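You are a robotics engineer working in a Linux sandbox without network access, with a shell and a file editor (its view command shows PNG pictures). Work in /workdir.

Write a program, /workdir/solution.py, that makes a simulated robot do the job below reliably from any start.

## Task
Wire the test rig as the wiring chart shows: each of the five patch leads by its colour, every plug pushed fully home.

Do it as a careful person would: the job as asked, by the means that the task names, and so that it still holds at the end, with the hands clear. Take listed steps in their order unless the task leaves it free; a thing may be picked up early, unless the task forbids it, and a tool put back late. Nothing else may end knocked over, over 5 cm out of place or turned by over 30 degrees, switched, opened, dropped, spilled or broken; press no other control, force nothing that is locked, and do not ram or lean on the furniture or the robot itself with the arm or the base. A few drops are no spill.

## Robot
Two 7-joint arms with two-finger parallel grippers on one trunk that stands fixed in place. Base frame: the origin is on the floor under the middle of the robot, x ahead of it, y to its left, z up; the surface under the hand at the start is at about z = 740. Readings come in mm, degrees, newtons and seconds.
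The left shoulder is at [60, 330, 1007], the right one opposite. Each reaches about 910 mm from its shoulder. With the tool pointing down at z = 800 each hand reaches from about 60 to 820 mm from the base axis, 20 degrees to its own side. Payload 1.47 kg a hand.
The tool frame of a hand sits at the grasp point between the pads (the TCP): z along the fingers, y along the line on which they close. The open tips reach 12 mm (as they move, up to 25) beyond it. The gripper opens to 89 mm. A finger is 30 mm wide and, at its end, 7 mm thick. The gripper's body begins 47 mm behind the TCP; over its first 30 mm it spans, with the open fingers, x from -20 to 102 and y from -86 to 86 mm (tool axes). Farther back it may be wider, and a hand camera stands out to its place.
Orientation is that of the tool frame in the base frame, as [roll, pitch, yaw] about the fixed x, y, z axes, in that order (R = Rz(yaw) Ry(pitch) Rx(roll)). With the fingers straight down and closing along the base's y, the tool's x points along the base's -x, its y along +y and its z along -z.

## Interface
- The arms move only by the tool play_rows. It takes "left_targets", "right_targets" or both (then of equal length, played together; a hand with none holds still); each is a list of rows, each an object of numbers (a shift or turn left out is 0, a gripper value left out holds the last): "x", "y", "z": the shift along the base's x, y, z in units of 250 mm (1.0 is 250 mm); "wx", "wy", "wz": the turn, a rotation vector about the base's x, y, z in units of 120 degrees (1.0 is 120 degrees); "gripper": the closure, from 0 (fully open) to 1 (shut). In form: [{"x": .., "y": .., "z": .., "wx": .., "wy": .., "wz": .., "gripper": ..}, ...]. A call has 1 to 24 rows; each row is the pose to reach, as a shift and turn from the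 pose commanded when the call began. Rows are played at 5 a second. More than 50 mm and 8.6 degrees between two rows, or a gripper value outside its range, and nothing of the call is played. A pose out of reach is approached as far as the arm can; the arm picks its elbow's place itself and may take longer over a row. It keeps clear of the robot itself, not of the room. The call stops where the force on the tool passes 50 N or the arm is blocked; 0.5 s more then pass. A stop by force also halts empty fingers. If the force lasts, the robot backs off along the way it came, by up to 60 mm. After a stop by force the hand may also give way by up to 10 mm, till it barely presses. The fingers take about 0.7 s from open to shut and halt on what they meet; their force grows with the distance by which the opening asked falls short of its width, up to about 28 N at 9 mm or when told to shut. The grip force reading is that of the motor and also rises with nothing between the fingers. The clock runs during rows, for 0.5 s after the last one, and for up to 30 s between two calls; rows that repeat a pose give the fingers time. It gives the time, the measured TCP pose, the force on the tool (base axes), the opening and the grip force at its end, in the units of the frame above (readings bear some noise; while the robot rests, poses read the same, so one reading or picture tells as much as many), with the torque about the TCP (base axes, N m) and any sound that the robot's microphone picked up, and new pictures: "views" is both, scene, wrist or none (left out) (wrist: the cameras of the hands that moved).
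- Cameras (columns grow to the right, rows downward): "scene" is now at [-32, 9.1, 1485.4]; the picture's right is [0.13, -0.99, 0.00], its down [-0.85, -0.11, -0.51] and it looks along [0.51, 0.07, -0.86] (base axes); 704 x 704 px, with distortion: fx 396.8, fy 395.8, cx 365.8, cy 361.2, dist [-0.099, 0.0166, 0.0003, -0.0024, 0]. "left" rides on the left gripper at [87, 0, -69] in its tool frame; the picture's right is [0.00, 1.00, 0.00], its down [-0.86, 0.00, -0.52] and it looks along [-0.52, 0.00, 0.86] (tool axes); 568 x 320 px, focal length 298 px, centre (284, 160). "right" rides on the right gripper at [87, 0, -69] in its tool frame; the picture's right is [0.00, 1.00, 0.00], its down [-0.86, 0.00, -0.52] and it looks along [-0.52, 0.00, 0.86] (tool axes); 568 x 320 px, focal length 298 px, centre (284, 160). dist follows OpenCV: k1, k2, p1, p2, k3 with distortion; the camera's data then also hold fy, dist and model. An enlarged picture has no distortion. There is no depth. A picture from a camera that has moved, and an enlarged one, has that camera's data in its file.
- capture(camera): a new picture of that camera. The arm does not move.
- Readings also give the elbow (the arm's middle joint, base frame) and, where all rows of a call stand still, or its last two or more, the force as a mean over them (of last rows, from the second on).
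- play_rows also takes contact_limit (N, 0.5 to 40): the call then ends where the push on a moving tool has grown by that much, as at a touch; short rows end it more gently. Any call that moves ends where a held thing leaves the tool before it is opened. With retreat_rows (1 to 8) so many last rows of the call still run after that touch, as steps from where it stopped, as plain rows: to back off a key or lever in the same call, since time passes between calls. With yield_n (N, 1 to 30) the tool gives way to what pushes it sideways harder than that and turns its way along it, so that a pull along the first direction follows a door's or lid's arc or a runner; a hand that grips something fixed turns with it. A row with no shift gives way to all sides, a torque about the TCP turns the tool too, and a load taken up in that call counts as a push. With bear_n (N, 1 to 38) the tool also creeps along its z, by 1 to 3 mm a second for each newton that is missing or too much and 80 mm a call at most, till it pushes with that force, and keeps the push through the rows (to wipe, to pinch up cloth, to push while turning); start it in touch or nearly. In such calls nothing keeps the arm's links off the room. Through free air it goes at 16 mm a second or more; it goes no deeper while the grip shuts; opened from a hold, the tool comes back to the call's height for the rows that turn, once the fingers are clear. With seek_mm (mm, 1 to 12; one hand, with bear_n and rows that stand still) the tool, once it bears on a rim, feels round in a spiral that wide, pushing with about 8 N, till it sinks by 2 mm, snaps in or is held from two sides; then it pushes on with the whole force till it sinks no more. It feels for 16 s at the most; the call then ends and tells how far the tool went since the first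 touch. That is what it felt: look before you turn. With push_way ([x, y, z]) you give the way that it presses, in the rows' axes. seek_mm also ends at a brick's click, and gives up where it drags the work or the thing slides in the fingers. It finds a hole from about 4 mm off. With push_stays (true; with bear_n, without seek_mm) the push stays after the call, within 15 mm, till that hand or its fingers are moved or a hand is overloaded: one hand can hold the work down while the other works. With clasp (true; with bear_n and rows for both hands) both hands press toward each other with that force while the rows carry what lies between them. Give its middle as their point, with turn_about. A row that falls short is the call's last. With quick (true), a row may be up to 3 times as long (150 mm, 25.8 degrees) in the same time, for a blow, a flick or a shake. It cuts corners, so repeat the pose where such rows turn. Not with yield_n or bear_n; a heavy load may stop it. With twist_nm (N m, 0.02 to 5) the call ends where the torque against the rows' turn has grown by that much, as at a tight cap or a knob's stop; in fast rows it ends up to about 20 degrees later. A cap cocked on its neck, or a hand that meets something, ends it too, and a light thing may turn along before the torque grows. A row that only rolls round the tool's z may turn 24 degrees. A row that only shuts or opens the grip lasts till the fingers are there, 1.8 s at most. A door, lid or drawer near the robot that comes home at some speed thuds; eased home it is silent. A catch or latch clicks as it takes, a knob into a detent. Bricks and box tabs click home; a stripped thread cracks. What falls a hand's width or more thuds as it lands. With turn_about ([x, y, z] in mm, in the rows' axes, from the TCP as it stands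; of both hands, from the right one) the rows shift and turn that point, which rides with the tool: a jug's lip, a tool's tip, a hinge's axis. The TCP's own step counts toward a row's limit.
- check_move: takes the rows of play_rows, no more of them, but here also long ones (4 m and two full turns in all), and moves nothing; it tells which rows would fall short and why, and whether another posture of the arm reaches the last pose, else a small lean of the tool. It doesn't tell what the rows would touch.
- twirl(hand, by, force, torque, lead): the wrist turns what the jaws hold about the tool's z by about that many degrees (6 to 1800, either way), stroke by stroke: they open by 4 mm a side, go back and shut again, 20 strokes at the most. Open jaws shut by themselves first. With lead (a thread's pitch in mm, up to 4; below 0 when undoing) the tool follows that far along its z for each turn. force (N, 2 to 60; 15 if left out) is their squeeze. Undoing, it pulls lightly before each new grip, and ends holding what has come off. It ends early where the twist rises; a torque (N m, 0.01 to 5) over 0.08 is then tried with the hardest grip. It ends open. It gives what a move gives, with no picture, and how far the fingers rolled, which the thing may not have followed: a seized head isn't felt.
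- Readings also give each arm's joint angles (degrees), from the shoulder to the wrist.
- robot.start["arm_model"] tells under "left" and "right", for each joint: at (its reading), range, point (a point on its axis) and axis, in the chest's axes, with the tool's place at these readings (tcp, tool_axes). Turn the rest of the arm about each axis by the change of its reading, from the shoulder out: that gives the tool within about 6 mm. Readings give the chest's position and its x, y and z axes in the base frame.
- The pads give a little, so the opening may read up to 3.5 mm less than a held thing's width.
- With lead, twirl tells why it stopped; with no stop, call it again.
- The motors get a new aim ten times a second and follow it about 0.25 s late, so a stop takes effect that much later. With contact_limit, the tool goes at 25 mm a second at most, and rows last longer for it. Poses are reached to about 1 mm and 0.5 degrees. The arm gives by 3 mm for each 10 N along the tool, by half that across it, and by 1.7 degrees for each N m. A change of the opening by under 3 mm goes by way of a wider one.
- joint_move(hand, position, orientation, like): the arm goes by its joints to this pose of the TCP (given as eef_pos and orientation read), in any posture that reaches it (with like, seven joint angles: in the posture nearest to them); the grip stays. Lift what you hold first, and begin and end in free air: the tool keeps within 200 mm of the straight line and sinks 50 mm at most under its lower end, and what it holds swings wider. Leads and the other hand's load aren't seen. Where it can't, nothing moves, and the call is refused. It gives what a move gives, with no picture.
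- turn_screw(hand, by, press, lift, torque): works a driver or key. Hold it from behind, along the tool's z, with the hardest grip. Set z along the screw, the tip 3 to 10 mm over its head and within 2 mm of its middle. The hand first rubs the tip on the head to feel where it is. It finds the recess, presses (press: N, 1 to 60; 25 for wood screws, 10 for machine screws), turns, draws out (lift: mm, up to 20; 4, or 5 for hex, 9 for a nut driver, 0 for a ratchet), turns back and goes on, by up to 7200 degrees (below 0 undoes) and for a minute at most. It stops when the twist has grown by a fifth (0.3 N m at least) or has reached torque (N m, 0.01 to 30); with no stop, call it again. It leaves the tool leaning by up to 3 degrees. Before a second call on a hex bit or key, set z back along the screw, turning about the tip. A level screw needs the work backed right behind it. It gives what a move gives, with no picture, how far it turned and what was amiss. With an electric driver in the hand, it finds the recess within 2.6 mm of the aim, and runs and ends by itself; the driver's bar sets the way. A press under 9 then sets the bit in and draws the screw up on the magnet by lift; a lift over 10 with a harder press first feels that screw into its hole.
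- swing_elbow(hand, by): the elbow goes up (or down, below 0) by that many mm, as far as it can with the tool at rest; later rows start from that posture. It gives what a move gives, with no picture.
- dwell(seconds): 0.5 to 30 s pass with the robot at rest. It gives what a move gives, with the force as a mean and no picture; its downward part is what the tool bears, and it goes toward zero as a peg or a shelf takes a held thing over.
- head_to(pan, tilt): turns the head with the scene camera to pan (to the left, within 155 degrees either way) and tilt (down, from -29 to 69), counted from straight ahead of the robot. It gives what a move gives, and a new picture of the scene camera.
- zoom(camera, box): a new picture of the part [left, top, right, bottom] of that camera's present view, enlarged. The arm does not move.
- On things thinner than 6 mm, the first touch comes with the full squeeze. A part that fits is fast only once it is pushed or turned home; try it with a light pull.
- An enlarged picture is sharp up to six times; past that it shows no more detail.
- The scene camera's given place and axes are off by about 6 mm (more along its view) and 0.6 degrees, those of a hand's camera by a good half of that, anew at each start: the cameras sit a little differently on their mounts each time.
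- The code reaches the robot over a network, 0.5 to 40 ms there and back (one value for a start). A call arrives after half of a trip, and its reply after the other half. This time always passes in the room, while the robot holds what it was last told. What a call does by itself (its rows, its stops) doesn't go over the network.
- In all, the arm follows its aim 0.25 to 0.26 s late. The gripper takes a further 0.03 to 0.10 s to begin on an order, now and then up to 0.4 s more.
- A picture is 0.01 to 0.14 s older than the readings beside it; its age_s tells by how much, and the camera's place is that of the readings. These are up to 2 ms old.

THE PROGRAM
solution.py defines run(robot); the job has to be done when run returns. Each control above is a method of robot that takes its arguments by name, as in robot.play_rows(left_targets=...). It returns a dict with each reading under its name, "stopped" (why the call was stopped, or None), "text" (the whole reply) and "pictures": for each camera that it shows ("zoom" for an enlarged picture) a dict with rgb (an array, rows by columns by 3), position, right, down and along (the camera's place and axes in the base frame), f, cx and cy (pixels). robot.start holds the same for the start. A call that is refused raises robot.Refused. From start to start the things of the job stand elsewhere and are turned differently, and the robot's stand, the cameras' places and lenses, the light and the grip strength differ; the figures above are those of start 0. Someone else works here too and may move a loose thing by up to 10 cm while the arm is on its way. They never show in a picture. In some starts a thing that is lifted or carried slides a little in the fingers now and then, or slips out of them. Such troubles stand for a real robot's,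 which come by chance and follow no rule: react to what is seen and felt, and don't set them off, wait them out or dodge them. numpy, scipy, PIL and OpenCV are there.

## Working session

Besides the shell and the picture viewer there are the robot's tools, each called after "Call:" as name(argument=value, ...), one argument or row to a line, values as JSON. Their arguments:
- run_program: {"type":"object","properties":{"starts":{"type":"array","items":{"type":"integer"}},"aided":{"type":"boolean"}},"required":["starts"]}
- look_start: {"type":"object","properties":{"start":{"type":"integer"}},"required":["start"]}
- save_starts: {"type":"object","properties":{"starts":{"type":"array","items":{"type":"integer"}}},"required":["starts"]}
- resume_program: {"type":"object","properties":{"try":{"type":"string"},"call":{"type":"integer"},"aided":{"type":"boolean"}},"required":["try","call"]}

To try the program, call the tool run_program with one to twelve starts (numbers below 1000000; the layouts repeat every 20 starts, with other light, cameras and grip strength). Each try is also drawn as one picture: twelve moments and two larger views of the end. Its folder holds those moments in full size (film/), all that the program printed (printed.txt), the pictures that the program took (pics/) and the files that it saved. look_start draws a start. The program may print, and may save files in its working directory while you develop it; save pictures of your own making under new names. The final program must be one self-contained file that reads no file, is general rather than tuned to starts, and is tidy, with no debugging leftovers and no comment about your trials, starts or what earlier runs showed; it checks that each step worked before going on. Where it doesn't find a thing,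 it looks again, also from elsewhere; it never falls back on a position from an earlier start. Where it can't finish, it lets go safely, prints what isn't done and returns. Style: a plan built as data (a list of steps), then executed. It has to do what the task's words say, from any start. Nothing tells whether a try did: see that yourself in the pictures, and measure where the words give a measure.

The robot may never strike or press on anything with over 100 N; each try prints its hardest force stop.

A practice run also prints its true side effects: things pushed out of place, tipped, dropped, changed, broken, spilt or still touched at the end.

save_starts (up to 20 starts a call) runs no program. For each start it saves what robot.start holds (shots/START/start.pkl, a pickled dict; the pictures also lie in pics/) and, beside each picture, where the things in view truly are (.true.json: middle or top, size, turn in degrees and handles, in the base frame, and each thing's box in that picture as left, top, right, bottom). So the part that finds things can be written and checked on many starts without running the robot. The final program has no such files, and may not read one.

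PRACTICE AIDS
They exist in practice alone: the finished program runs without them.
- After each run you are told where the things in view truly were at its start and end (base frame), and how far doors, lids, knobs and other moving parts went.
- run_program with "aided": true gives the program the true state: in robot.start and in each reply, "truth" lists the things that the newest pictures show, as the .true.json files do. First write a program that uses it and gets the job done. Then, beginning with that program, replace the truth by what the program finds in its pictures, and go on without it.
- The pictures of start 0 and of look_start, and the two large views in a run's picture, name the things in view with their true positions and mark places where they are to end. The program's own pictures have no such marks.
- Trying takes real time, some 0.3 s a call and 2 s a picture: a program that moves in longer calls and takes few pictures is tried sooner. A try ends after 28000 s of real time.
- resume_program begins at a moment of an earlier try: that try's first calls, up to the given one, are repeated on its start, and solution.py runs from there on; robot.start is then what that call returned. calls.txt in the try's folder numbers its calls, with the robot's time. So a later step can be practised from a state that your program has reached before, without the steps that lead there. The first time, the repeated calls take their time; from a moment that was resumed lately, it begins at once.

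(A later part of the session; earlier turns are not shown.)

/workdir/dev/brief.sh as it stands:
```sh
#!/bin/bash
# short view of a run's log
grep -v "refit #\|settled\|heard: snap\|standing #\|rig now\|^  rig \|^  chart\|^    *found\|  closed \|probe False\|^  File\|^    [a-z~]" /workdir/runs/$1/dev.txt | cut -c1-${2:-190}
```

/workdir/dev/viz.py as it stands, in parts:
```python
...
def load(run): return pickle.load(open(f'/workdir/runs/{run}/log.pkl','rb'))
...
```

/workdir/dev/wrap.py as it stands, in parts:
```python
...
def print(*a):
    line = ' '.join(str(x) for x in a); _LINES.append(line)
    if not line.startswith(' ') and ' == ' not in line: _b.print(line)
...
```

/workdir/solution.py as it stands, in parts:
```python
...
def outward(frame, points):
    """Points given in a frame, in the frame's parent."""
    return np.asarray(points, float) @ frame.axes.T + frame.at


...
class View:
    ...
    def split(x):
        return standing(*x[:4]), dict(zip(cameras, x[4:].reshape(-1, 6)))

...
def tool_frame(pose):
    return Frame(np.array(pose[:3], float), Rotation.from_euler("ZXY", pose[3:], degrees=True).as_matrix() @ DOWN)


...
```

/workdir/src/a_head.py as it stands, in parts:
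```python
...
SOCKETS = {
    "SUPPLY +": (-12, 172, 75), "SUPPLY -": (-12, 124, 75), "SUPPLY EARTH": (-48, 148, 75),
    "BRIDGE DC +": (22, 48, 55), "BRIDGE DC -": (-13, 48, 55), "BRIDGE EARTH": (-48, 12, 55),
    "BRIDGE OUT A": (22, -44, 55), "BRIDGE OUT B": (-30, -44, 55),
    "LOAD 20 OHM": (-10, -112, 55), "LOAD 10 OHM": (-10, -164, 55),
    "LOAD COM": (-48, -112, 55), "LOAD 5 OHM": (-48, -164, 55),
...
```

```bash
cd /workdir; grep -n "" runs/018_start108/dev.txt | sed -n '/BRIDGE DC -/,$p' | cut -c1-260 | head -120
```

```text
6:  chart [612.  14. 739.] 2.6 {'SUPPLY +': 'red', 'BRIDGE DC +': 'red', 'SUPPLY EARTH': 'green', 'BRIDGE EARTH': 'green', 'BRIDGE OUT A': 'yellow', 'LOAD 10 OHM': 'yellow', 'BRIDGE OUT B': 'blue', 'LOAD COM': 'blue', 'SUPPLY -': 'black', 'BRIDGE DC -': 'black
7:12.6 call 12 == calibrate ('left',) cpu 4
8:  rig [458.4  46.  740. ] 0.7 {'scene': [0.11, -0.9, -9.58, -0.11, 0.01, -0.12], 'right': [0.0, 0.0, 0.0, 0.0, 0.0, 0.0], 'left': [0.7, -1.82, -4.64, 0.04, 0.29, 0.29]} [('scene', 12), ('left', 5), ('left', 8), ('left', 7), ('left', 10)] {'scene': [160.0, 16
9:29.4 call 24 == calibrate ('right',) cpu 6
10:  rig [458.6  45.4 740.4] 0.66 {'scene': [0.3, -1.11, -9.81, -0.1, 0.03, -0.08], 'right': [3.01, -0.39, 4.4, 0.24, -0.12, -0.42], 'left': [0.09, -1.3, -4.84, 0.08, 0.31, 0.3]} [('scene', 12), ('left', 5), ('left', 8), ('left', 7), ('left', 10), ('right', 6)
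11:45.5 call 36 == look_round () cpu 7
12:  rig now [458.6  45.4 740.4] 0.66
13:45.5 call 39 == connect ('yellow', 'LOAD 10 OHM') cpu 8
14:  stereo #15 yellow [364.0, -211.0, 752.0] true [([362.0, -212.0, 751.0], -101.0, 90), ([355.0, -252.0, 751.0], -101.0, 90)]
15:     found c[363.0, -212.4, 753.0] psi -11 tilt 92.9 roll 1 [0.81, 0.94] clutter 0.096
16:     found c[355.2, -251.5, 753.6] psi -11 tilt 92.6 roll 5 [0.83, 0.92] clutter 0.011
17:  refit #17 c[355.2, -251.2, 753.6] psi -11 tilt 92.2 roll 6 [0.95] true [([355.0, -252.0, 751.0], -101.0, 90)]
18:  closed right pose [376.0, -255.0, 773.0, -11.0, 0.0, 62.0] nominal [-8.2  0.  25.3] held [-9.2 -0.  24. ] w 13.3 true [([355.0, -251.0, 752.0], -101.0, 90)]
19:  way in right yaw 0 gate rise 10 cramp 0
20:  grip #18 c[452.0, -118.6, 841.7] psi -176 tilt 1.2 roll 3 [0.92 0.89] true [([452.0, -120.0, 841.0], -90.0, 2)] held [-10.5   0.7  24.3] slant 61.3 anchors [[-0.2, -0.1, -0.0], [0.0, 0.0, 0.0]]
21:   settled 0 [-0.5 -0.  -0.7]
22:   probe False [-0.4  0.4 -7.2]
23:    89.3 r n8 [429.6, -119.1, 825.5, 0.4, -0.2, -29.6] F [-5.12, -3.83, 14.37] w 13.3 19.4 q [46, -1, -18, 150, -74, 14, -82] el 1300 heard: snap
24:  after LOAD 10 OHM [ 450.5 -118.7  795.4] [([342.0, -35.0, 759.0], -139.0, 49), ([451.0, -119.0, 807.0], -90.0, 1)]
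25:92.8 call 63 == connect ('yellow', 'BRIDGE OUT A') cpu 15
26:  stereo #20 yellow [299.0, -10.0, 760.0] true [([342.0, -35.0, 759.0], -139.0, 49), ([451.0, -119.0, 807.0], -90.0, 1)]
27:     found c[342.1, -34.6, 759.7] psi -6 tilt 48.1 roll -39 [0.89, 0.81] clutter 0.026
28:  refit #22 c[342.2, -34.1, 760.2] psi -6 tilt 48.9 roll -39 [0.95] true [([342.0, -35.0, 759.0], -139.0, 49)]
29:  closed right pose [346.0, -44.0, 787.0, 15.0, 22.0, 15.0] nominal [-8.2  0.  25.3] held [-7.5 -0.  25.7] w 13.0 true [([343.0, -33.0, 760.0], -145.0, 48)]
30:  way in right yaw 0 gate rise 10 cramp 0
31:  grip #23 c[481.3, 1.9, 841.6] psi -168 tilt 1.7 roll 12 [0.91 0.8 ] true [([482.0, 1.0, 841.0], -179.0, 1)] held [-8.8  0.7 25.7] slant 61.9 anchors [[-0.3, -0.1, 0.0], [-0.0, -0.2, -0.0]]
32:   settled 1 [ 0.3  0.2 -0.2]
33:   probe False [-0.1  0.  -6.8]
34:    122.2 r n8 [461.6, 1.1, 828.5, 0.4, 0.2, -29.1] F [-4.84, -4.03, 14.44] w 13.0 20.1 q [89, 19, -48, 134, -29, 13, -108] el 1272 heard: snap
35:  after BRIDGE OUT A [481.1   1.7 795.4] [([481.0, 1.0, 807.0], -179.0, 1), ([450.0, -119.0, 807.0], -90.0, 0)]
36:125.1 call 86 == connect ('red', 'SUPPLY +') cpu 18
37:125.1 call 86 == park ('right',) cpu 19
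38:  stereo #25 red [360.0, 442.0, 752.0] true [([357.0, 481.0, 751.0], -90.0, 90), ([357.0, 441.0, 751.0], -90.0, 90)]
39:     found c[357.8, 441.8, 752.2] psi -0 tilt 93.5 roll -1 [0.89, 0.9] clutter 0.012
40:     found c[357.9, 481.7, 751.8] psi 0 tilt 92.4 roll 1 [0.9, 0.87] clutter 0.088
41:  refit #27 c[358.0, 441.8, 752.1] psi -0 tilt 93.3 roll -2 [0.95] true [([357.0, 441.0, 751.0], -90.0, 90)]
42:  closed left pose [380.0, 442.0, 771.0, -0.0, 0.0, 63.0] nominal [-8.2  0.  25.3] held [-7.3 -0.  25. ] w 13.2 true [([357.0, 442.0, 751.0], -91.0, 90)]
43:  way in left yaw 15 gate rise 10 cramp 0
44:  grip #28 c[445.6, 219.1, 860.0] psi -151 tilt 2.7 roll 14 [0.92 0.98] true [([445.0, 218.0, 860.0], -74.0, 3)] held [-7.9  0.7 26.1] slant 62.4 anchors [[0.2, 0.1, 0.0], [0.0, 0.0, 0.0]]
45:   settled 0 [-0.3  0.1  0.1]
46:   probe False [-0.2 -0.2 -5.9]
47:    174.4 l n8 [426.9, 211.1, 848.9, 16.1, -0.6, -28.4] F [-5.33, 5.45, 14.6] w 13.2 20.1 q [32, -13, -14, 158, -62, 20, -89] el 1304 heard: snap
48:  after SUPPLY + [444.6 217.3 815.4] [([320.0, 158.0, 759.0], 141.0, 51), ([445.0, 216.0, 827.0], -74.0, 0)]
49:177.9 call 114 == connect ('red', 'BRIDGE DC +') cpu 25
50:  stereo #30 red [298.0, 106.0, 760.0] true [([320.0, 158.0, 759.0], 141.0, 51), ([445.0, 216.0, 827.0], -74.0, 0)]
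51:     found c[319.8, 158.7, 759.4] psi 29 tilt 51.4 roll -24 [0.89, 0.94] clutter 0.022
52:  refit #32 c[319.8, 159.1, 759.5] psi 28 tilt 51.2 roll -29 [0.96] true [([320.0, 158.0, 759.0], 141.0, 51)]
53:  closed left pose [321.0, 175.0, 781.0, -8.0, -37.0, 9.0] nominal [-6.5  0.  24.3] held [-6.4  0.  23.9] w 13.2 true [([320.0, 158.0, 758.0], 147.0, 51)]
54:  way in left yaw 0 gate rise 10 cramp 0
55:  grip #33 c[482.9, 94.6, 842.4] psi 119 tilt 1.0 roll 26 [0.85 0.92] true [([483.0, 94.0, 842.0], -179.0, 1)] held [-7.8  0.7 24.9] slant 60.3 anchors [[0.3, 0.1, 0.0], [-0.1, -0.2, 0.0]]
56:   settled 1 [-0.3  0.2 -0.3]
57:   probe False [-0.2 -0.2 -6.8]
58:    210.5 l n8 [461.0, 92.1, 827.6, 1.0, 0.6, -30.4] F [-2.78, 1.88, 14.62] w 12.7 19.3 q [71, 7, -41, 143, -64, 13, -87] el 1292 heard: snap
59:  after BRIDGE DC + [480.   93.7 795.4] [([480.0, 93.0, 807.0], -179.0, 1), ([444.0, 216.0, 827.0], -74.0, 0)]
60:213.6 call 137 == connect ('black', 'SUPPLY -') cpu 30
61:  stereo #35 black [359.0, 405.0, 752.0] true [([357.0, 405.0, 751.0], -90.0, 90), ([357.0, 365.0, 751.0], -90.0, 90)]
62:     found c[357.7, 405.9, 751.3] psi 0 tilt 92.3 roll 0 [0.86, 0.83] clutter 0.018
63:     found c[357.8, 365.9, 751.3] psi 1 tilt 89.2 roll -1 [0.87, 0.77] clutter 0.013
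64:  refit #37 c[357.3, 365.7, 751.7] psi -0 tilt 89.5 roll -2 [0.9] true [([357.0, 365.0, 751.0], -90.0, 90)]
65:  closed left pose [378.0, 366.0, 772.0, -0.0, 0.0, 59.0] nominal [-8.2  0.  25.3] held [-7.8 -0.  26. ] w 13.1 true [([357.0, 366.0, 752.0], -91.0, 90)]
66:  way in left yaw 0 gate rise 10 cramp 0
67:  grip #38 c[444.5, 169.9, 861.6] psi -6 tilt 2.4 roll -7 [0.94 0.89] true [([444.0, 169.0, 861.0], -89.0, 2)] held [-8.3  0.8 25.9] slant 57.9 anchors [[0.1, 0.1, 0.0], [0.1, 0.2, -0.0]]
68:   settled 1 [ 0.3  0.2 -0.8]
69:    257.1 l n9 [424.2, 168.0, 857.5, 0.7, -0.3, -32.0] F [-0.1, -0.4, -2.9] w 12.7 19.8 q [37, -12, -16, 157, -74, 15, -89] el 1305 stopped in row 9 (left hand): touch
70:   probe True [-0.3 -0.3 -6.5]
71:    259.2 l n8 [426.0, 167.9, 847.4, 1.2, -0.5, -33.4] F [-5.62, 3.19, 13.43] w 13.5 19.6 q [36, -10, -15, 156, -84, 14, -79] el 1302 heard: snap
72:  after SUPPLY - [445.2 169.3 815.4] [([341.0, 110.0, 751.0], 127.0, 79), ([445.0, 169.0, 827.0], -89.0, 1)]
73:262.5 call 163 == connect ('black', 'BRIDGE DC -') cpu 38
74:  stereo #40 black [298.0, 58.0, 760.0] true [([341.0, 110.0, 751.0], 127.0, 79), ([445.0, 169.0, 827.0], -89.0, 1)]
75:     found c[341.8, 110.9, 750.4] psi 13 tilt 79.5 roll 17 [0.83, 0.87] clutter 0.022
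76:  refit #42 c[342.1, 111.1, 750.3] psi 12 tilt 79.4 roll 10 [0.73] true [([341.0, 110.0, 751.0], 127.0, 79)]
77:  closed left pose [350.0, 116.0, 772.0, 11.0, -10.0, 4.0] nominal [ 4.2  0.  21.9] held [ 4.6 -0.  22. ] w 13.1 true [([341.0, 111.0, 750.0], 151.0, 78)]
78:  after BRIDGE DC - [445.   93.2 795.4] [([341.0, 111.0, 750.0], 151.0, 78), ([445.0, 169.0, 827.0], -89.0, 1)]
79:connect black BRIDGE DC -: the black plug has to be laid down afresh
80:284.0 call 177 == recover () cpu 44
81:284.0 call 177 == put_down ('left',) cpu 44
82:    292.5 l n14 [268.5, 102.6, 768.7, -0.2, 0.0, 9.7] F [-0.3, -0.7, 1.8] w 12.6 20.1 q [75, -1, -31, 156, 12, 32, -146] el 1299 stopped in row 14 (left hand): touch
83:297.1 call 183 == park ('left',) cpu 44
84:302.1 call 185 == connect ('black', 'BRIDGE DC -') cpu 44
85:302.1 call 185 == look_round () cpu 44
86:  rig now [458.6  45.4 740.4] 0.66
87:  stereo #46 black [209.0, -505.0, 752.0] true [([275.0, 109.0, 749.0], 103.0, 78), ([445.0, 169.0, 827.0], -89.0, 1)]
88:  stereo #48 black [293.0, 111.0, 752.0] true [([275.0, 109.0, 749.0], 103.0, 78), ([445.0, 169.0, 827.0], -89.0, 1)]
89:     found c[275.0, 110.2, 749.9] psi 13 tilt 79.0 roll -0 [0.91, 0.91] clutter 0.023
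90:     found c[377.8, 82.9, 785.3] psi 37 tilt 139.7 roll -31 [0.61, 0.62] clutter 0.045
91:  refit #50 c[275.4, 110.0, 749.7] psi 13 tilt 79.0 roll -1 [0.93] true [([275.0, 109.0, 749.0], 103.0, 78)]
92:  closed left pose [292.0, 114.0, 773.0, 13.0, -0.0, 41.0] nominal [-4.5  0.  25.9] held [ 4.6 -0.  22. ] w 29.9 true [([275.0, 109.0, 749.0], 103.0, 78)]
93:  after BRIDGE DC - [445.   93.2 795.4] [([275.0, 109.0, 749.0], 103.0, 78), ([445.0, 169.0, 827.0], -89.0, 1)]
94:connect black BRIDGE DC -: the left hand did not arrive: None
95:342.8 call 210 == recover () cpu 57
96:345.4 call 212 == park ('left',) cpu 57
97:349.2 call 214 == connect ('black', 'BRIDGE DC -') cpu 57
98:349.2 call 214 == look_round () cpu 57
99:  rig now [458.6  45.4 740.4] 0.66
100:  stereo #54 black [209.0, -505.0, 752.0] true [([275.0, 109.0, 749.0], 103.0, 78), ([445.0, 169.0, 827.0], -89.0, 1)]
101:  stereo #56 black [211.0, -432.0, 752.0] true [([275.0, 109.0, 749.0], 103.0, 78), ([445.0, 169.0, 827.0], -89.0, 1)]
102:  stereo #58 black [293.0, 111.0, 752.0] true [([275.0, 109.0, 749.0], 103.0, 78), ([445.0, 169.0, 827.0], -89.0, 1)]
103:     found c[275.2, 110.1, 749.4] psi 12 tilt 79.3 roll 1 [0.93, 0.92] clutter 0.021
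104:  refit #60 c[275.4, 110.2, 749.2] psi 13 tilt 79.4 roll 1 [0.95] true [([275.0, 109.0, 749.0], 103.0, 78)]
105:  closed left pose [292.0, 114.0, 772.0, 13.0, -0.0, 41.0] nominal [-4.5  0.  25.9] held [ 4.6 -0.  22. ] w 30.2 true [([275.0, 109.0, 749.0], 103.0, 78)]
106:  after BRIDGE DC - [445.   93.2 795.4] [([275.0, 109.0, 749.0], 103.0, 78), ([445.0, 168.0, 827.0], -89.0, 1)]
107:connect black BRIDGE DC -: the left hand did not arrive: None
108:391.5 call 245 == recover () cpu 69
109:394.5 call 247 == park ('left',) cpu 69
110:399.6 call 249 == connect ('blue', 'LOAD COM') cpu 69
111:399.6 call 249 == look_round () cpu 69
112:  rig now [458.6  45.4 740.4] 0.66
113:  stereo #64 blue [351.0, -288.0, 752.0] true [([348.0, -287.0, 751.0], -101.0, 90), ([340.0, -326.0, 751.0], -101.0, 90)]
114:     found c[348.4, -286.4, 751.5] psi -11 tilt 89.9 roll 0 [0.88, 0.89] clutter 0.017
115:     found c[340.4, -325.6, 751.6] psi -12 tilt 89.3 roll 1 [0.88, 0.88] clutter 0.012
116:  refit #66 c[340.1, -325.2, 752.3] psi -12 tilt 89.5 roll 1 [0.88] true [([340.0, -326.0, 751.0], -101.0, 90)]
117:  closed right pose [360.0, -329.0, 772.0, -12.0, 0.0, 60.0] nominal [-8.2  0.  25.3] held [-7.3  0.  25.7] w 13.2 true [([340.0, -325.0, 751.0], -102.0, 90)]
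118:  way in right yaw 0 gate rise 10 cramp 0
119:  grip #67 c[413.0, -67.3, 840.5] psi -9 tilt 1.1 roll -10 [0.95 0.87] true [([413.0, -68.0, 840.0], -90.0, 1)] held [-8.5  0.7 25.8] slant 58.9 anchors [[0.1, -0.3, 0.0], [0.0, -0.5, 0.0]]
120:   settled 1 [ 0.3  0.4 -0.3]
121:   probe False [-0.  -0.4 -7.6]
122:    447.5 r n8 [391.8, -67.6, 827.5, 0.5, -0.1, -32.0] F [-4.6, -5.07, 14.69] w 13.2 19.9 q [46, -1, -6, 150, -74, 21, -72] el 1302 heard: snap
123:  after LOAD COM [411.9 -67.1 795.4] [([331.0, 7.0, 758.0], -137.0, 53), ([412.0, -68.0, 807.0], -90.0, 1)]
124:451.0 call 280 == connect ('blue', 'BRIDGE OUT B') cpu 76
125:  stereo #69 blue [299.0, 42.0, 760.0] true [([331.0, 7.0, 758.0], -137.0, 53), ([412.0, -68.0, 807.0], -90.0, 1)]
```

```bash
cd /workdir; awk '$2>325 && $2<346' runs/018_start108/calls.txt | cut -c1-300; head -5 runs/018_start108/calls.txt; python3 - <<'P'
import pickle,numpy as np
S=pickle.load(open('runs/018_start108/states.pkl','rb'))
for k,s in enumerate(S):
    st=pickle.loads(s['state'])['body']
    if 300<s['clock']<400: print(k,s['label'],s['clock'],st['left_eef_pos'],st['left_orientation'],st['left_joint angles'],st['left_elbow'],st['text'][-300:])
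L=pickle.load(open('runs/018_start108/log.pkl','rb'))
for i in (50,60): print(L[i][2]['left_eef_pos'],L[i][2]['left_orientation'],L[i][2]['left_joint angles'])
P
```

```text
229 325.3 s play_rows
230 326.3 s dwell
231 326.3 s zoom
232 334.7 s check_move
233 338.0 s play_rows
234 339.0 s dwell
235 339.0 s zoom
236 339.4 s check_move
237 340.7 s play_rows
238 341.4 s play_rows
239 342.1 s play_rows
240 342.8 s play_rows
241 343.9 s play_rows
242 345.4 s play_rows
1 1.6 s play_rows
2 2.3 s joint_move
3 5.6 s play_rows
4 7.2 s joint_move
5 8.3 s head_to
12 ('connect', 'black', 'BRIDGE DC -') 302.1 [330.4, 449.7, 1059.8] [-180.0, -0.3, -179.8] [47.3, -58.4, -41.6, 130.3, -34.8, 98.7, -163.3] [-69.2, 523.7, 1194.7] e: [-0.03, -0.02, -0.02]
right_width: 24.1
right_finger_force: 0.0
right_joint angles: [65.9, -82.5, -83.9, 140.6, -33.1, 68.5, -163.2]
right_elbow: [-10.7, -616.2, 1051.9]
chest position: [0.2, -0.1, 1007.0]
chest axes: [[1.0, 0.0, 0.0], [0.0, 1.0, 0.0], [0.0, 0.0, 1.0]]
head pan, tilt: [5.6, 56.6]
13 ('closed', 'left', 'black') 342.8 [277.1, 114.3, 773.2] [179.9, -40.4, -166.5] [81.2, 26.6, -54.1, 135.0, 45.7, 75.3, -174.0] [126.3, 180.5, 1255.2] ight_joint angles: [67.4, -92.0, -82.5, 139.8, -40.6, 73.7, -156.7]
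right_elbow: [-6.3, -622.7, 1005.3]
left joints allow a turn about the tool's z of: [0.0, -360.0]
chest position: [0.2, -0.0, 1007.0]
chest axes: [[1.0, 0.0, 0.0], [0.0, 1.0, -0.0001], [0.0, 0.0001, 1.0]]
head pan, tilt: [5.6, 56.6]
14 ('connect', 'black', 'BRIDGE DC -') 349.2 [329.9, 449.7, 1060.1] [-180.0, -0.1, -179.9] [53.4, -63.4, -42.7, 129.7, -38.3, 102.8, -158.8] [-56.8, 547.5, 1173.2] 0.02, -0.04, 0.03]
right_width: 88.8
right_finger_force: 0.1
right_joint angles: [67.4, -92.0, -82.5, 139.8, -40.6, 73.7, -156.7]
right_elbow: [-4.3, -621.5, 1004.9]
chest position: [0.2, -0.2, 1007.0]
chest axes: [[1.0, 0.0, 0.0], [0.0, 1.0, 0.0001], [0.0, -0.0001, 1.0]]
head pan, tilt: [5.6, 56.6]
15 ('closed', 'left', 'black') 391.5 [273.8, 115.2, 772.4] [-179.9, -41.2, -166.8] [82.0, 27.7, -55.1, 135.0, 46.6, 76.5, -175.2] [122.4, 174.6, 1252.2] ght_joint angles: [66.2, -85.6, -83.4, 140.7, -35.9, 70.1, -160.9]
right_elbow: [-11.7, -616.0, 1034.1]
left joints allow a turn about the tool's z of: [0.0, -360.0]
chest position: [0.2, -0.2, 1007.0]
chest axes: [[1.0, 0.0, 0.0], [0.0, 1.0, 0.0001], [0.0, -0.0001, 1.0]]
head pan, tilt: [5.6, 56.6]
16 ('connect', 'blue', 'LOAD COM') 399.6 [330.4, 450.2, 1060.2] [179.9, 0.2, 179.9] [53.4, -63.6, -42.6, 129.8, -38.6, 102.7, -158.9] [-57.2, 545.4, 1172.0] e: [-0.01, -0.01, -0.01]
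right_width: 88.8
right_finger_force: 0.0
right_joint angles: [66.2, -85.6, -83.4, 140.7, -35.9, 70.1, -160.9]
right_elbow: [-11.7, -616.0, 1034.1]
chest position: [0.2, -0.1, 1007.0]
chest axes: [[1.0, 0.0, 0.0], [0.0, 1.0, 0.0], [0.0, 0.0, 1.0]]
head pan, tilt: [5.6, 56.6]
[320.9, 118.5, 811.7] [180.0, -40.9, -167.1] [80.3, 29.9, -60.1, 126.0, 43.0, 85.4, -174.5]
[326.2, 119.2, 809.5] [-179.9, -41.4, -167.8] [76.5, 29.9, -56.6, 124.5, 41.9, 85.4, -174.5]
```

```bash
cd /workdir; sed -n '/594.5 call 375/,/669.2 call 433 == connect/p' runs/018_start119/dev.txt | cut -c1-260; echo; sed -n '/== inspect/,$p' runs/018_start104/dev.txt | cut -c1-260;  echo; sed -n '/== inspect/,$p' runs/018_start120/dev.txt | cut -c1-260
```

```text
594.5 call 375 == connect ('green', 'BRIDGE EARTH') cpu 81
  stereo #83 green [252.0, 26.0, 761.0] true [([365.0, 133.0, 827.0], -75.0, 1), ([290.0, 48.0, 758.0], -45.0, 51)]
     found c[290.4, 48.6, 758.5] psi 10 tilt 53.6 roll -44 [0.78, 0.7] clutter 0.022
  refit #85 c[290.8, 48.5, 758.9] psi 10 tilt 53.3 roll 45 [0.92] true [([290.0, 48.0, 758.0], -45.0, 51)]
    612.9 l n2 [296.4, 59.7, 784.2, -8.7, -24.1, 3.9] F [0.11, -1.29, 2.63] w 14.1 22.8 q [126, -20, -90, 159, 16, 14, -169] el 1280 heard: thud
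  closed left pose [294.0, 60.0, 785.0, -9.0, -24.0, 4.0] nominal [-2.5  0.  26.5] held [-0.3 -0.  26. ] w 14.1 true [([289.0, 43.0, 753.0], -49.0, 63)]
  way in left yaw 0 gate rise 10 cramp 0
  grip #86 c[367.8, -1.9, 836.4] psi 33 tilt 6.1 roll 33 [0.69 0.74] true [([367.0, -4.0, 836.0], -11.0, 10)] held [-0.2 -1.1 34.3] slant 40.2 anchors [[0.0, 0.0, 0.0], [-0.1, -0.2, -0.0]]
   settled 1 [ 0.2  0.3 -1.1]
    623.3 l n9 [336.7, -1.2, 848.2, -0.9, 3.7, -50.1] F [0.1, -0.2, 1.5] w 13.3 23.0 q [75, 2, -8, 146, -81, 46, -48] el 1300 stopped in row 6 (left hand): touch
   probe True [-0.5  0.7 -0.2]
  grip #88 c[363.7, -2.3, 840.0] psi 77 tilt 2.5 roll -13 [0.83 0.74] true [([363.0, -3.0, 839.0], -11.0, 4)] held [ 0.  -1.7 34.1] slant 39.9 anchors [[-0.1, 0.2, -0.0], [-0.2, -0.3, 0.0]]
   settled 3 [ 0.5 -0.1  0.8]
   probe False [ 1.8 -0.4 -6.8]
    633.1 l n8 [338.4, -4.3, 836.7, -0.3, 5.8, -50.8] F [-1.16, 0.89, 9.92] w 12.7 23.0 q [75, 6, -7, 144, -81, 48, -48] el 1294 stopped in row 5 (left hand): the held thing left the tool
    634.2 l n8 [338.4, -5.4, 836.5, 0.2, 5.5, -51.3] F [-3.53, 2.59, 9.79] w 12.9 23.7 q [75, 6, -7, 144, -81, 49, -46] el 1292 stopped in row 3 (left hand): the held thing left the tool
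  after BRIDGE EARTH [363.8  -2.  795.6] [([365.0, 133.0, 827.0], -75.0, 0), ([363.0, -3.0, 812.0], -3.0, 1)]
connect green BRIDGE EARTH: the green plug did not snap into BRIDGE EARTH
637.1 call 407 == recover () cpu 88
639.4 call 409 == park ('left',) cpu 88
643.8 call 411 == connect ('green', 'BRIDGE EARTH') cpu 88
643.8 call 411 == examine ('BRIDGE EARTH',) cpu 88
  standing #90 green ([-0.1, -0.0, 5.2], [0.88, 0.94])
  refit #92 c[363.3, -2.4, 812.1] psi -86 tilt 0.6 roll 14 [0.94] true [([363.0, -3.0, 812.0], -3.0, 1)]
  closed left pose [346.0, -2.0, 833.0, -1.0, 1.0, -30.0] nominal [-6.5  0.  24.3] held [-5.1 -0.  26. ] w 13.5 true [([363.0, -2.0, 812.0], -1.0, 1)]
    661.3 l n8 [345.7, -2.8, 830.0, -0.5, 0.3, -30.5] F [-4.14, 4.83, 16.21] w 13.5 22.6 q [49, 2, 6, 144, -61, 29, -72] el 1296 heard: snap
  after BRIDGE EARTH [363.8  -2.  795.6] [([365.0, 134.0, 827.0], -75.0, 0), ([363.0, -3.0, 807.0], 0.0, 1)]
664.4 call 426 == inspect () cpu 89
  rig now [411.6 -14.6 740.6] -0.74
  standing #94 yellow ([-0.0, -0.1, 0.2], [0.0, 0.74, 0.91, 0.91])
  standing #94 yellow ([0.0, 0.1, 0.7], [0.0, 0.5, 0.7, 0.86])
  standing #94 red ([-0.0, 0.0, 0.7], [0.94, 0.91, 0.0, 0.45])
  standing #94 black ([-0.1, 0.1, -0.4], [0.9, 0.94, 0.0, 0.47])
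  standing #94 black ([0.2, 0.0, -0.0], [0.66, 0.53, 0.0, 0.57])
  standing #94 blue ([-0.1, -0.1, -0.1], [0.0, 0.89, 0.96, 0.72])
  standing #94 blue ([-0.1, -0.1, 1.5], [0.0, 0.4, 0.93, 0.72])
  standing #94 green ([0.1, -0.2, 0.8], [0.83, 0.83, 0.0, 0.72])
  standing #94 green ([0.1, -0.6, 1.3], [0.79, 0.6, 0.82, 0.71])
669.2 call 433 == connect ('red', 'BRIDGE DC +') cpu 95

560.1 call 348 == inspect () cpu 94
560.1 call 348 == park ('right',) cpu 94
  rig now [469.6  39.3 740.2] -0.06
  standing #83 yellow ([-0.2, -0.0, 1.8], [0.0, 0.76, 0.98, 0.92])
568.4 call 357 == examine ('LOAD 10 OHM',) cpu 95
  standing #87 yellow ([0.2, 0.1, 3.2], [0.79, 0.82])
  standing #83 yellow ([-0.1, 0.2, 0.3], [0.0, 0.65, 0.88, 0.91])
  standing #83 red ([-0.0, 0.1, 0.9], [0.89, 0.95, 0.0, 0.41])
  standing #83 red ([0.2, -0.1, 0.1], [0.5, 0.27, 0.0, 0.64])
  standing #83 black ([0.1, 0.0, 0.1], [0.71, 0.63, 0.0, 0.81])
  standing #83 black ([0.0, 0.3, 0.2], [0.77, 0.43, 0.0, 0.64])
  standing #83 blue ([-0.1, -0.1, 0.1], [0.0, 0.89, 0.54, 0.52])
  standing #83 blue ([-0.0, 0.2, 1.0], [0.0, 0.57, 0.93, 0.77])
  standing #83 green ([0.1, -0.1, 0.7], [0.9, 0.83, 0.0, 0.7])
  standing #83 green ([-0.0, 0.2, 1.0], [0.7, 0.86, 0.69, 0.69])
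582.2 call 364 == connect ('yellow', 'LOAD 10 OHM') cpu 100
582.2 call 364 == examine ('LOAD 10 OHM',) cpu 100
  standing #89 yellow ([0.2, 0.2, 2.9], [0.83, 0.8])
  refit #91 c[458.6, -124.6, 809.3] psi 17 tilt 1.9 roll -43 [0.74] true [([460.0, -124.0, 809.0], -93.0, 0)]
  closed right pose [445.0, -115.0, 830.0, -34.0, -1.0, -29.0] nominal [-6.5  0.  24.3] held [-6.3 -0.  24.5] w 18.1 true [([460.0, -125.0, 809.0], -94.0, 1)]
  after LOAD 10 OHM [ 459.5 -124.7  795.2] [([492.0, -4.0, 807.0], -180.0, 0), ([460.0, -124.0, 807.0], -97.0, 1)]
connect yellow LOAD 10 OHM: the yellow plug did not snap into LOAD 10 OHM
605.3 call 381 == recover () cpu 101
607.9 call 383 == park ('right',) cpu 101
611.6 call 385 == connect ('yellow', 'LOAD 10 OHM') cpu 101
611.6 call 385 == examine ('LOAD 10 OHM',) cpu 101
  standing #92 yellow ([0.3, 0.5, 1.2], [0.97, 0.94])
  after LOAD 10 OHM [ 459.5 -124.7  795.2] [([492.0, -4.0, 807.0], -180.0, 0), ([460.0, -124.0, 807.0], -97.0, 1)]
617.3 call 391 == inspect () cpu 101
  rig now [469.6  39.3 740.2] -0.06
  standing #95 yellow ([-0.0, 0.2, 0.4], [0.0, 0.65, 0.87, 0.7])
  standing #95 red ([0.0, 0.1, 1.0], [0.89, 0.95, 0.0, 0.45])
  standing #95 red ([0.1, -0.1, 0.5], [0.65, 0.27, 0.0, 0.86])
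  standing #95 black ([0.1, 0.1, 0.2], [0.71, 0.64, 0.0, 0.78])
  standing #95 black ([0.1, 0.3, 0.4], [0.77, 0.44, 0.0, 0.65])
  standing #95 blue ([-0.1, -0.0, -0.5], [0.0, 0.82, 0.57, 0.67])
  standing #95 blue ([0.1, 0.1, 1.3], [0.0, 0.54, 0.94, 0.86])
  standing #95 green ([-0.0, -0.1, 1.2], [0.9, 0.86, 0.0, 0.72])
  standing #95 green ([0.0, 0.1, 1.2], [0.73, 0.9, 0.69, 0.62])
  standing #95 yellow ([0.0, 0.0, 0.1], [0.0, 0.72, 0.91, 0.94])
All five leads are connected.
calls 398 pictures 99 cpu 106

590.4 call 367 == inspect () cpu 85
  rig now [470.2  40.2 740.3] 0.05
  standing #84 yellow ([0.0, 0.1, 0.2], [0.0, 0.64, 0.97, 0.95])
  standing #84 yellow ([-0.0, 0.1, 2.7], [0.73, 0.33, 0.9, 0.75])
595.2 call 374 == examine ('BRIDGE OUT A',) cpu 86
  standing #88 yellow ([0.2, -0.0, 2.2], [0.74, 0.73])
  standing #84 red ([0.1, -0.1, 0.3], [0.93, 0.87, 0.0, 0.46])
  standing #84 red ([0.1, -0.1, -0.1], [0.22, 0.12, 0.17, 0.67])
  standing #84 black ([0.0, -0.0, -0.1], [0.9, 0.74, 0.0, 0.5])
  standing #84 black ([-0.1, 0.2, -0.1], [0.86, 0.42, 0.0, 0.56])
  standing #84 blue ([-0.1, -0.0, 0.1], [0.0, 0.89, 0.92, 0.7])
  standing #84 blue ([-0.3, 0.0, 1.4], [0.33, 0.46, 0.94, 0.74])
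  standing #84 green ([0.1, 0.0, 0.5], [0.95, 0.87, 0.0, 0.85])
  standing #84 green ([0.1, -0.2, 1.1], [0.95, 0.87, 0.98, 0.87])
603.5 call 380 == park ('right',) cpu 90
615.0 call 383 == connect ('yellow', 'BRIDGE OUT A') cpu 90
615.0 call 383 == examine ('BRIDGE OUT A',) cpu 90
  standing #90 yellow ([0.1, -0.1, 1.8], [0.73, 0.7])
    625.8 r n21 [502.7, 33.7, 990.5, -108.5, -0.4, -28.0] F [0.6, 0.1, -0.1] w 29.6 0.1 q [54, 63, -50, 22, 26, 124, -42] el 1109 right hand out of reach, approached as far as the arm can: row 18 (row 18: the arm is stretched; short by 10.0 mm and 8.0 degrees)
  after BRIDGE OUT A [492.3  -3.8 795.3] [([492.0, -4.0, 807.0], -180.0, 0), ([460.0, -124.0, 807.0], -90.0, 0)]
connect yellow BRIDGE OUT A: the right hand did not arrive: None
625.8 call 390 == recover () cpu 91
    627.7 r n4 [502.3, 33.9, 991.2, -108.5, -0.4, -28.0] F [-0.3, -0.4, 0.3] w 23.5 0.0 q [54, 63, -49, 21, 26, 125, -41] el 1110 right hand out of reach, approached as far as the arm can: row 1 (row 1: the arm is stretched; short by 15.0 mm and 0.0 degrees)
627.7 call 392 == park ('right',) cpu 91
633.8 call 394 == connect ('yellow', 'BRIDGE OUT A') cpu 91
633.8 call 394 == examine ('BRIDGE OUT A',) cpu 91
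  standing #92 yellow ([0.1, -0.1, 0.8], [0.92, 0.9])
  after BRIDGE OUT A [492.3  -3.8 795.3] [([492.0, -4.0, 807.0], -180.0, 0), ([460.0, -124.0, 807.0], -90.0, 0)]
640.3 call 400 == inspect () cpu 91
  rig now [470.2  40.2 740.3] 0.05
  standing #95 yellow ([0.1, 0.1, 0.2], [0.0, 0.62, 0.97, 0.96])
  standing #95 red ([0.1, -0.1, 0.6], [0.91, 0.83, 0.0, 0.42])
  standing #95 red ([0.2, -0.1, 0.1], [0.21, 0.15, 0.17, 0.73])
  standing #95 black ([0.1, -0.0, -0.0], [0.9, 0.78, 0.0, 0.5])
  standing #95 black ([-0.0, 0.2, -0.1], [0.85, 0.34, 0.0, 0.56])
  standing #95 blue ([-0.1, -0.1, 0.1], [0.0, 0.89, 0.9, 0.7])
  standing #95 blue ([-0.2, 0.0, 1.4], [0.33, 0.46, 0.94, 0.76])
  standing #95 green ([0.1, -0.0, 0.3], [0.95, 0.86, 0.0, 0.91])
  standing #95 green ([0.2, -0.3, 1.2], [0.96, 0.93, 0.98, 0.87])
  standing #95 yellow ([0.0, 0.2, 0.1], [0.66, 0.33, 0.84, 0.87])
All five leads are connected.
calls 407 pictures 99 cpu 98
```

```bash
cd /workdir; sed -n '/connect (.yellow., .LOAD 10 OHM/,/connect (.red/p' runs/018_start104/dev.txt | head -30| cut -c1-260; python3 - <<'P'
import glob,re,ast,pickle,numpy as np
for d in sorted(glob.glob('runs/01[678]_*')):
    try: L=pickle.load(open(d+'/log.pkl','rb'))
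    except: continue
    hist={}
    for i,l in enumerate(L):
        for t in l[3]['truth']:
            if 'banana plug' in t['name'] and t['centre'][2]>800 and t.get('tilt',99)<5 and l[3]['rig']:
                at,ax=l[3]['rig']; loc=(np.array(t['centre'])-at)@ax
                import sys; sys.path.insert(0,'.')
                import solution as S
                for n,p in S.SOCKETS.items():
                    if np.hypot(*(loc[:2]-p[:2]))<3 and loc[2]-p[2]<22:
                        h=hist.setdefault(n,[]); v=round(t['centre'][2]-740-p[2]-12)
                        if not h or h[-1][1]!=v: h.append((i,v))
    print(d,{n:h for n,h in hist.items() if any(v for _,v in h)})
P
```

```text
45.5 call 39 == connect ('yellow', 'LOAD 10 OHM') cpu 7
  stereo #15 yellow [374.0, -217.0, 752.0] true [([372.0, -217.0, 751.0], -94.0, 90), ([370.0, -257.0, 751.0], -94.0, 90)]
     found c[372.7, -217.5, 753.8] psi -4 tilt 92.3 roll 1 [0.79, 0.89] clutter 0.116
     found c[370.1, -256.9, 752.1] psi -5 tilt 87.8 roll -19 [0.84, 0.75] clutter 0.013
  refit #17 c[369.1, -257.1, 752.9] psi -6 tilt 89.3 roll -21 [0.8] true [([370.0, -257.0, 751.0], -94.0, 90)]
  closed right pose [389.0, -263.0, 775.0, -6.0, 10.0, 59.0] nominal [-9.9  0.  26.3] held [-10.   -0.   26.3] w 13.3 true [([370.0, -256.0, 752.0], -96.0, 90)]
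  way in right yaw 0 gate rise 10 cramp 0
  grip #18 c[465.1, -125.2, 840.5] psi 1 tilt 9.5 roll 1 [0.86 0.98] true [([466.0, -125.0, 841.0], -92.0, 9)] held [-14.   -0.7  27.9] slant 50.7 anchors [[-0.2, -0.2, 0.0], [0.1, -0.7, 0.0]]
   settled 0 [-0.1  0.2  0.4]
   probe False [-0.6  0.2 -7.6]
    89.3 r n8 [430.4, -123.5, 823.6, -0.3, -0.1, -39.9] F [-3.7, -4.16, 15.76] w 13.3 27.5 q [48, 0, -17, 150, -104, 20, -50] el 1302 heard: snap
  after LOAD 10 OHM [ 459.5 -124.7  795.2] [([332.0, -35.0, 753.0], -134.0, 65), ([460.0, -124.0, 809.0], -93.0, 1)]
92.5 call 64 == connect ('yellow', 'BRIDGE OUT A') cpu 14
  stereo #20 yellow [310.0, -15.0, 760.0] true [([332.0, -35.0, 753.0], -134.0, 65), ([460.0, -124.0, 809.0], -93.0, 1)]
     found c[330.8, -35.3, 754.0] psi 1 tilt 64.5 roll -27 [0.92, 0.87] clutter 0.029
  refit #22 c[331.0, -35.9, 754.3] psi 1 tilt 65.8 roll -25 [0.97] true [([332.0, -35.0, 753.0], -134.0, 65)]
  closed right pose [343.0, -39.0, 779.0, 6.0, 9.0, 35.0] nominal [-6.5  0.  24.3] held [-6.9 -0.  23.9] w 13.2 true [([331.0, -35.0, 754.0], -156.0, 66)]
  way in right yaw 0 gate rise 10 cramp 0
  grip #23 c[491.0, -4.3, 841.6] psi -58 tilt 1.0 roll 35 [0.91 0.92] true [([492.0, -4.0, 841.0], -180.0, 1)] held [-6.8 -0.7 24.1] slant 59.6 anchors [[0.2, -0.1, 0.0], [-0.0, -0.4, 0.0]]
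   settled 1 [-0.3  0.2 -0.1]
   probe False [-0.2  0.1 -9. ]
    123.0 r n8 [473.1, -3.4, 827.5, -0.3, -1.0, -31.0] F [-6.32, -5.91, 15.24] w 13.3 28.2 q [56, 15, -15, 130, -56, 21, -88] el 1276 heard: snap
  after BRIDGE OUT A [491.6  -4.8 795.2] [([492.0, -4.0, 807.0], 180.0, 1), ([460.0, -124.0, 809.0], -93.0, 0)]
126.3 call 87 == connect ('red', 'SUPPLY +') cpu 18
582.2 call 364 == connect ('yellow', 'LOAD 10 OHM') cpu 100
582.2 call 364 == examine ('LOAD 10 OHM',) cpu 100
  standing #89 yellow ([0.2, 0.2, 2.9], [0.83, 0.8])
  refit #91 c[458.6, -124.6, 809.3] psi 17 tilt 1.9 roll -43 [0.74] true [([460.0, -124.0, 809.0], -93.0, 0)]
  closed right pose [445.0, -115.0, 830.0, -34.0, -1.0, -29.0] nominal [-6.5  0.  24.3] held [-6.3 -0.  24.5] w 18.1 true [([460.0, -125.0, 809.0], -94.0, 1)]
  after LOAD 10 OHM [ 459.5 -124.7  795.2] [([492.0, -4.0, 807.0], -180.0, 0), ([460.0, -124.0, 807.0], -97.0, 1)]
runs/016_start27 {}
runs/016_start42 {}
runs/017_start101 {}
runs/017_start103 {}
runs/017_start105 {}
runs/017_start109 {}
runs/018_start104 {'LOAD 10 OHM': [(20, 2), (92, 0)]}
runs/018_start106 {}
runs/018_start108 {}
runs/018_start110 {'BRIDGE DC +': [(35, 1)], 'BRIDGE DC -': [(55, 1)]}
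runs/018_start111 {}
runs/018_start112 {}
runs/018_start113 {}
runs/018_start115 {}
runs/018_start116 {}
runs/018_start118 {'SUPPLY -': [(40, 1)]}
runs/018_start119 {'BRIDGE EARTH': [(90, 5), (93, 0)]}
runs/018_start120 {}
```

```bash
cd /workdir; cat > dev/t30.py <<'P'
import glob,re,sys,numpy as np
sys.path.insert(0,'.')
import solution as S
rows=[]
for d in sorted(glob.glob('runs/'+sys.argv[1]+'*')):
    try: T=open(d+'/dev.txt').read().split('\n')
    except: continue
    last=None
    for l in T:
        m=re.match(r'\s+\S+ ([lr]) n8 (\[.*?\]) F (\[.*?\]) w (\S+).*heard: snap',l)
        if m: last=(eval(m[2]),eval(m[3]),float(m[4]))
        m=re.match(r'  after (.*?) \[\s*(\S+)\s+(\S+)\s+(\S+)\s*\] (.*)',l)
        if m and last:
            pt=np.array([float(m[k]) for k in (2,3,4)]); tr=eval(m[5])
            z=min(tr,key=lambda t:np.linalg.norm(np.array(t[0])-pt))[0][2]
            f=S.tool_frame(last[0]); c=S.outward(f,[[-15.3,s*13.5,25] for s in (1,-1)]+[[15.3,s*13.5,25] for s in (1,-1)])
            rows.append((round(c[:,2].min()-pt[2],1),d[5:],m[1],z-740-S.SOCKETS[m[1]][2]-12,last[0][5],last[1],last[2])); last=None
for r in sorted(rows)[:25]: print(r)
print(len(rows), np.percentile([r[0] for r in rows],[10,50,90]))
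P
python3 dev/t30.py 018
```

```text
(np.float64(-1.5), '018_start116', 'BRIDGE EARTH', 0.0, -31.4, [-2.94, 2.54, 11.57], 0.0)
(np.float64(-0.9), '018_start118', 'SUPPLY -', 1.0, -42.8, [-4.29, 6.47, 16.01], 13.3)
(np.float64(-0.6), '018_start104', 'LOAD 10 OHM', 2.0, -39.9, [-3.7, -4.16, 15.76], 13.3)
(np.float64(-0.6), '018_start115', 'BRIDGE DC -', 0.0, -39.0, [-3.75, 1.59, 15.51], 12.9)
(np.float64(-0.4), '018_start104', 'BRIDGE DC -', 0.0, -39.4, [-4.42, 4.56, 14.92], 12.7)
(np.float64(-0.4), '018_start110', 'BRIDGE DC +', 1.0, -64.1, [-3.82, 4.56, 16.78], 13.3)
(np.float64(-0.3), '018_start110', 'BRIDGE DC -', 1.0, -39.0, [-3.52, 3.92, 15.51], 13.5)
(np.float64(-0.1), '018_start106', 'BRIDGE DC +', 0.0, -32.5, [-3.72, 4.93, 15.18], 12.9)
(np.float64(-0.0), '018_start115', 'SUPPLY EARTH', 0.0, -37.1, [-5.44, 2.77, 13.58], 13.2)
(np.float64(0.1), '018_start120', 'LOAD COM', 0.0, -36.7, [-2.81, -4.01, 15.15], 13.2)
(np.float64(0.2), '018_start112', 'LOAD COM', 0.0, -37.1, [-5.12, -5.58, 15.49], 13.1)
(np.float64(0.2), '018_start115', 'BRIDGE DC +', 0.0, -31.5, [-5.46, 6.29, 13.09], 13.1)
(np.float64(0.4), '018_start116', 'BRIDGE OUT A', 0.0, -31.4, [-4.42, -4.7, 15.2], 12.9)
(np.float64(0.8), '018_start108', 'LOAD 10 OHM', 0.0, -29.6, [-5.12, -3.83, 14.37], 13.3)
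(np.float64(0.8), '018_start112', 'LOAD 10 OHM', 0.0, -33.0, [-8.65, -3.66, 15.55], 13.3)
(np.float64(1.0), '018_start106', 'SUPPLY EARTH', 0.0, -34.7, [-4.51, 3.44, 14.91], 13.2)
(np.float64(1.0), '018_start112', 'BRIDGE EARTH', 0.0, -34.2, [-3.39, 4.35, 15.18], 12.8)
(np.float64(1.0), '018_start115', 'SUPPLY -', 0.0, -33.4, [-6.36, 5.91, 14.24], 13.1)
(np.float64(1.1), '018_start112', 'SUPPLY -', 0.0, -31.6, [-5.07, 4.55, 15.66], 13.1)
(np.float64(1.2), '018_start108', 'BRIDGE DC -', 0.0, -47.5, [-5.45, 4.03, 15.21], 13.2)
(np.float64(1.2), '018_start113', 'BRIDGE DC -', 0.0, -32.1, [-5.44, 3.92, 15.17], 12.9)
(np.float64(1.2), '018_start120', 'BRIDGE EARTH', 0.0, -37.6, [-4.24, 2.84, 15.42], 12.8)
(np.float64(1.3), '018_start113', 'BRIDGE OUT B', 0.0, -40.4, [-6.17, -6.99, 14.36], 13.1)
(np.float64(1.3), '018_start118', 'BRIDGE DC -', 0.0, -34.2, [-5.32, 5.42, 15.44], 13.1)
(np.float64(1.4), '018_start106', 'LOAD COM', 0.0, -34.9, [-4.88, -2.95, 14.94], 13.4)
119 [0.36 2.7  4.4 ]
```

```bash
cd /workdir; dev/brief.sh 018_start110 250 | sed -n '/SUPPLY +/,/blue/p' | tail -32; ls runs/018_start110
```

```text
  after SUPPLY + [408.7 112.2 815.2] [([290.0, 57.0, 760.0], 166.0, 47), ([408.0, 112.0, 827.0], -90.0, 1)]
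174.3 call 112 == connect ('red', 'BRIDGE DC +') cpu 24
  stereo #30 red [260.0, 3.0, 760.0] true [([290.0, 57.0, 760.0], 166.0, 47), ([408.0, 112.0, 827.0], -90.0, 1)]
  way in left yaw 0 gate rise 10 cramp 0
  grip #33 c[440.7, -11.9, 837.7] psi 0 tilt 34.9 roll 0 [0.86 0.96] true [([440.0, -12.0, 838.0], -179.0, 35)] held [-4.8  0.4 27.8] slant 24.9 anchors [[-0.2, -0.2, 0.0], [0.5, 0.4, 0.0]]
  after BRIDGE DC + [442.4 -11.8 795.2] [([442.0, -12.0, 808.0], -179.0, 1), ([408.0, 112.0, 827.0], -90.0, 0)]
210.9 call 136 == connect ('black', 'SUPPLY -') cpu 30
  stereo #35 black [330.0, 271.0, 752.0] true [([332.0, 310.0, 751.0], -93.0, 90), ([330.0, 270.0, 751.0], -93.0, 90)]
  way in left yaw 0 gate rise 10 cramp 0
  grip #38 c[409.5, 64.3, 860.7] psi -156 tilt 0.5 roll 27 [0.93 0.93] true [([409.0, 64.0, 861.0], -90.0, 1)] held [-7.9  0.6 26.7] slant 60.4 anchors [[0.3, -0.1, 0.0], [0.8, 0.8, 0.0]]
  after SUPPLY - [408.6  64.2 815.2] [([305.0, -10.0, 758.0], 149.0, 52), ([408.0, 64.0, 827.0], -90.0, 0)]
259.5 call 160 == connect ('black', 'BRIDGE DC -') cpu 40
  stereo #40 black [260.0, -45.0, 760.0] true [([305.0, -10.0, 758.0], 149.0, 52), ([408.0, 64.0, 827.0], -90.0, 0)]
  way in left yaw 0 gate rise 10 cramp 0
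  grip #43 c[401.3, -10.5, 838.8] psi 178 tilt 32.8 roll -1 [0.6  0.65] true [([407.0, -11.0, 838.0], -173.0, 46)] held [ 2.1  1.2 24.4] slant 92.6 anchors [[0.3, -0.2, -0.0], [0.4, 0.2, 0.0]]
    288.8 l n9 [410.0, -13.4, 849.5, 0.3, 0.9, 2.7] F [-0.5, 2.4, 2.6] w 13.1 28.0 q [83, 19, -41, 119, 17, 51, -148] el 1270 stopped in row 7 (left hand): touch
   probe True [-0.8 -0.2 -1. ]
  grip #45 c[409.6, -10.5, 833.0] psi -179 tilt 35.8 roll 2 [0.57 0.5 ] true [([416.0, -12.0, 832.0], -177.0, 50)] held [ 1.   0.7 32.4] slant 128.3 anchors [[-0.5, -0.4, 0.0], [0.4, 0.2, 0.0]]
  after BRIDGE DC - [407.4 -11.8 795.2] [([416.0, -12.0, 832.0], -177.0, 50), ([408.0, 64.0, 827.0], -90.0, 0)]
connect black BRIDGE DC -: the black plug has slid too far in the fingers
290.7 call 183 == recover () cpu 48
290.7 call 183 == put_down ('left',) cpu 48
    299.7 l n14 [231.2, -13.1, 789.6, 0.0, -0.0, 10.1] F [0.3, 0.4, 0.1] w 13.1 28.1 q [94, 8, -34, 142, 21, 39, -137] el 1292 stopped in row 10 (left hand): touch
305.5 call 189 == park ('left',) cpu 48
309.7 call 191 == connect ('black', 'BRIDGE DC -') cpu 48
309.7 call 191 == look_round () cpu 48
  stereo #50 black [265.0, 11.0, 752.0] true [([264.0, 11.0, 753.0], 112.0, 64), ([408.0, 64.0, 827.0], -90.0, 0)]
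    337.8 l n2 [276.2, 5.6, 781.3, 15.9, 18.5, 34.0] F [0.13, 0.39, 2.13] w 13.5 27.6 q [78, 32, -37, 115, 38, 79, -140] el 1231 heard: thud
  way in left yaw 0 gate rise 10 cramp 0
  grip #53 c[409.3, -11.2, 841.4] psi -6 tilt 8.6 roll -6 [0.89 0.92] true [([409.0, -12.0, 841.0], 86.0, 8)] held [-14.    0.2  28.4] slant 51.3 anchors [[-0.0, -0.0, 0.0], [0.4, 0.2, 0.0]]
  after BRIDGE DC - [407.4 -11.8 795.2] [([407.0, -12.0, 808.0], 87.0, 1), ([408.0, 64.0, 827.0], -90.0, 0)]
354.6 call 219 == connect ('blue', 'LOAD COM') cpu 58
calls.txt
dev.txt
film
film.png
fits0.png
fits1.png
fits2.png
fits3.png
log.pkl
pics
printed.txt
solution.py
states.pkl
```

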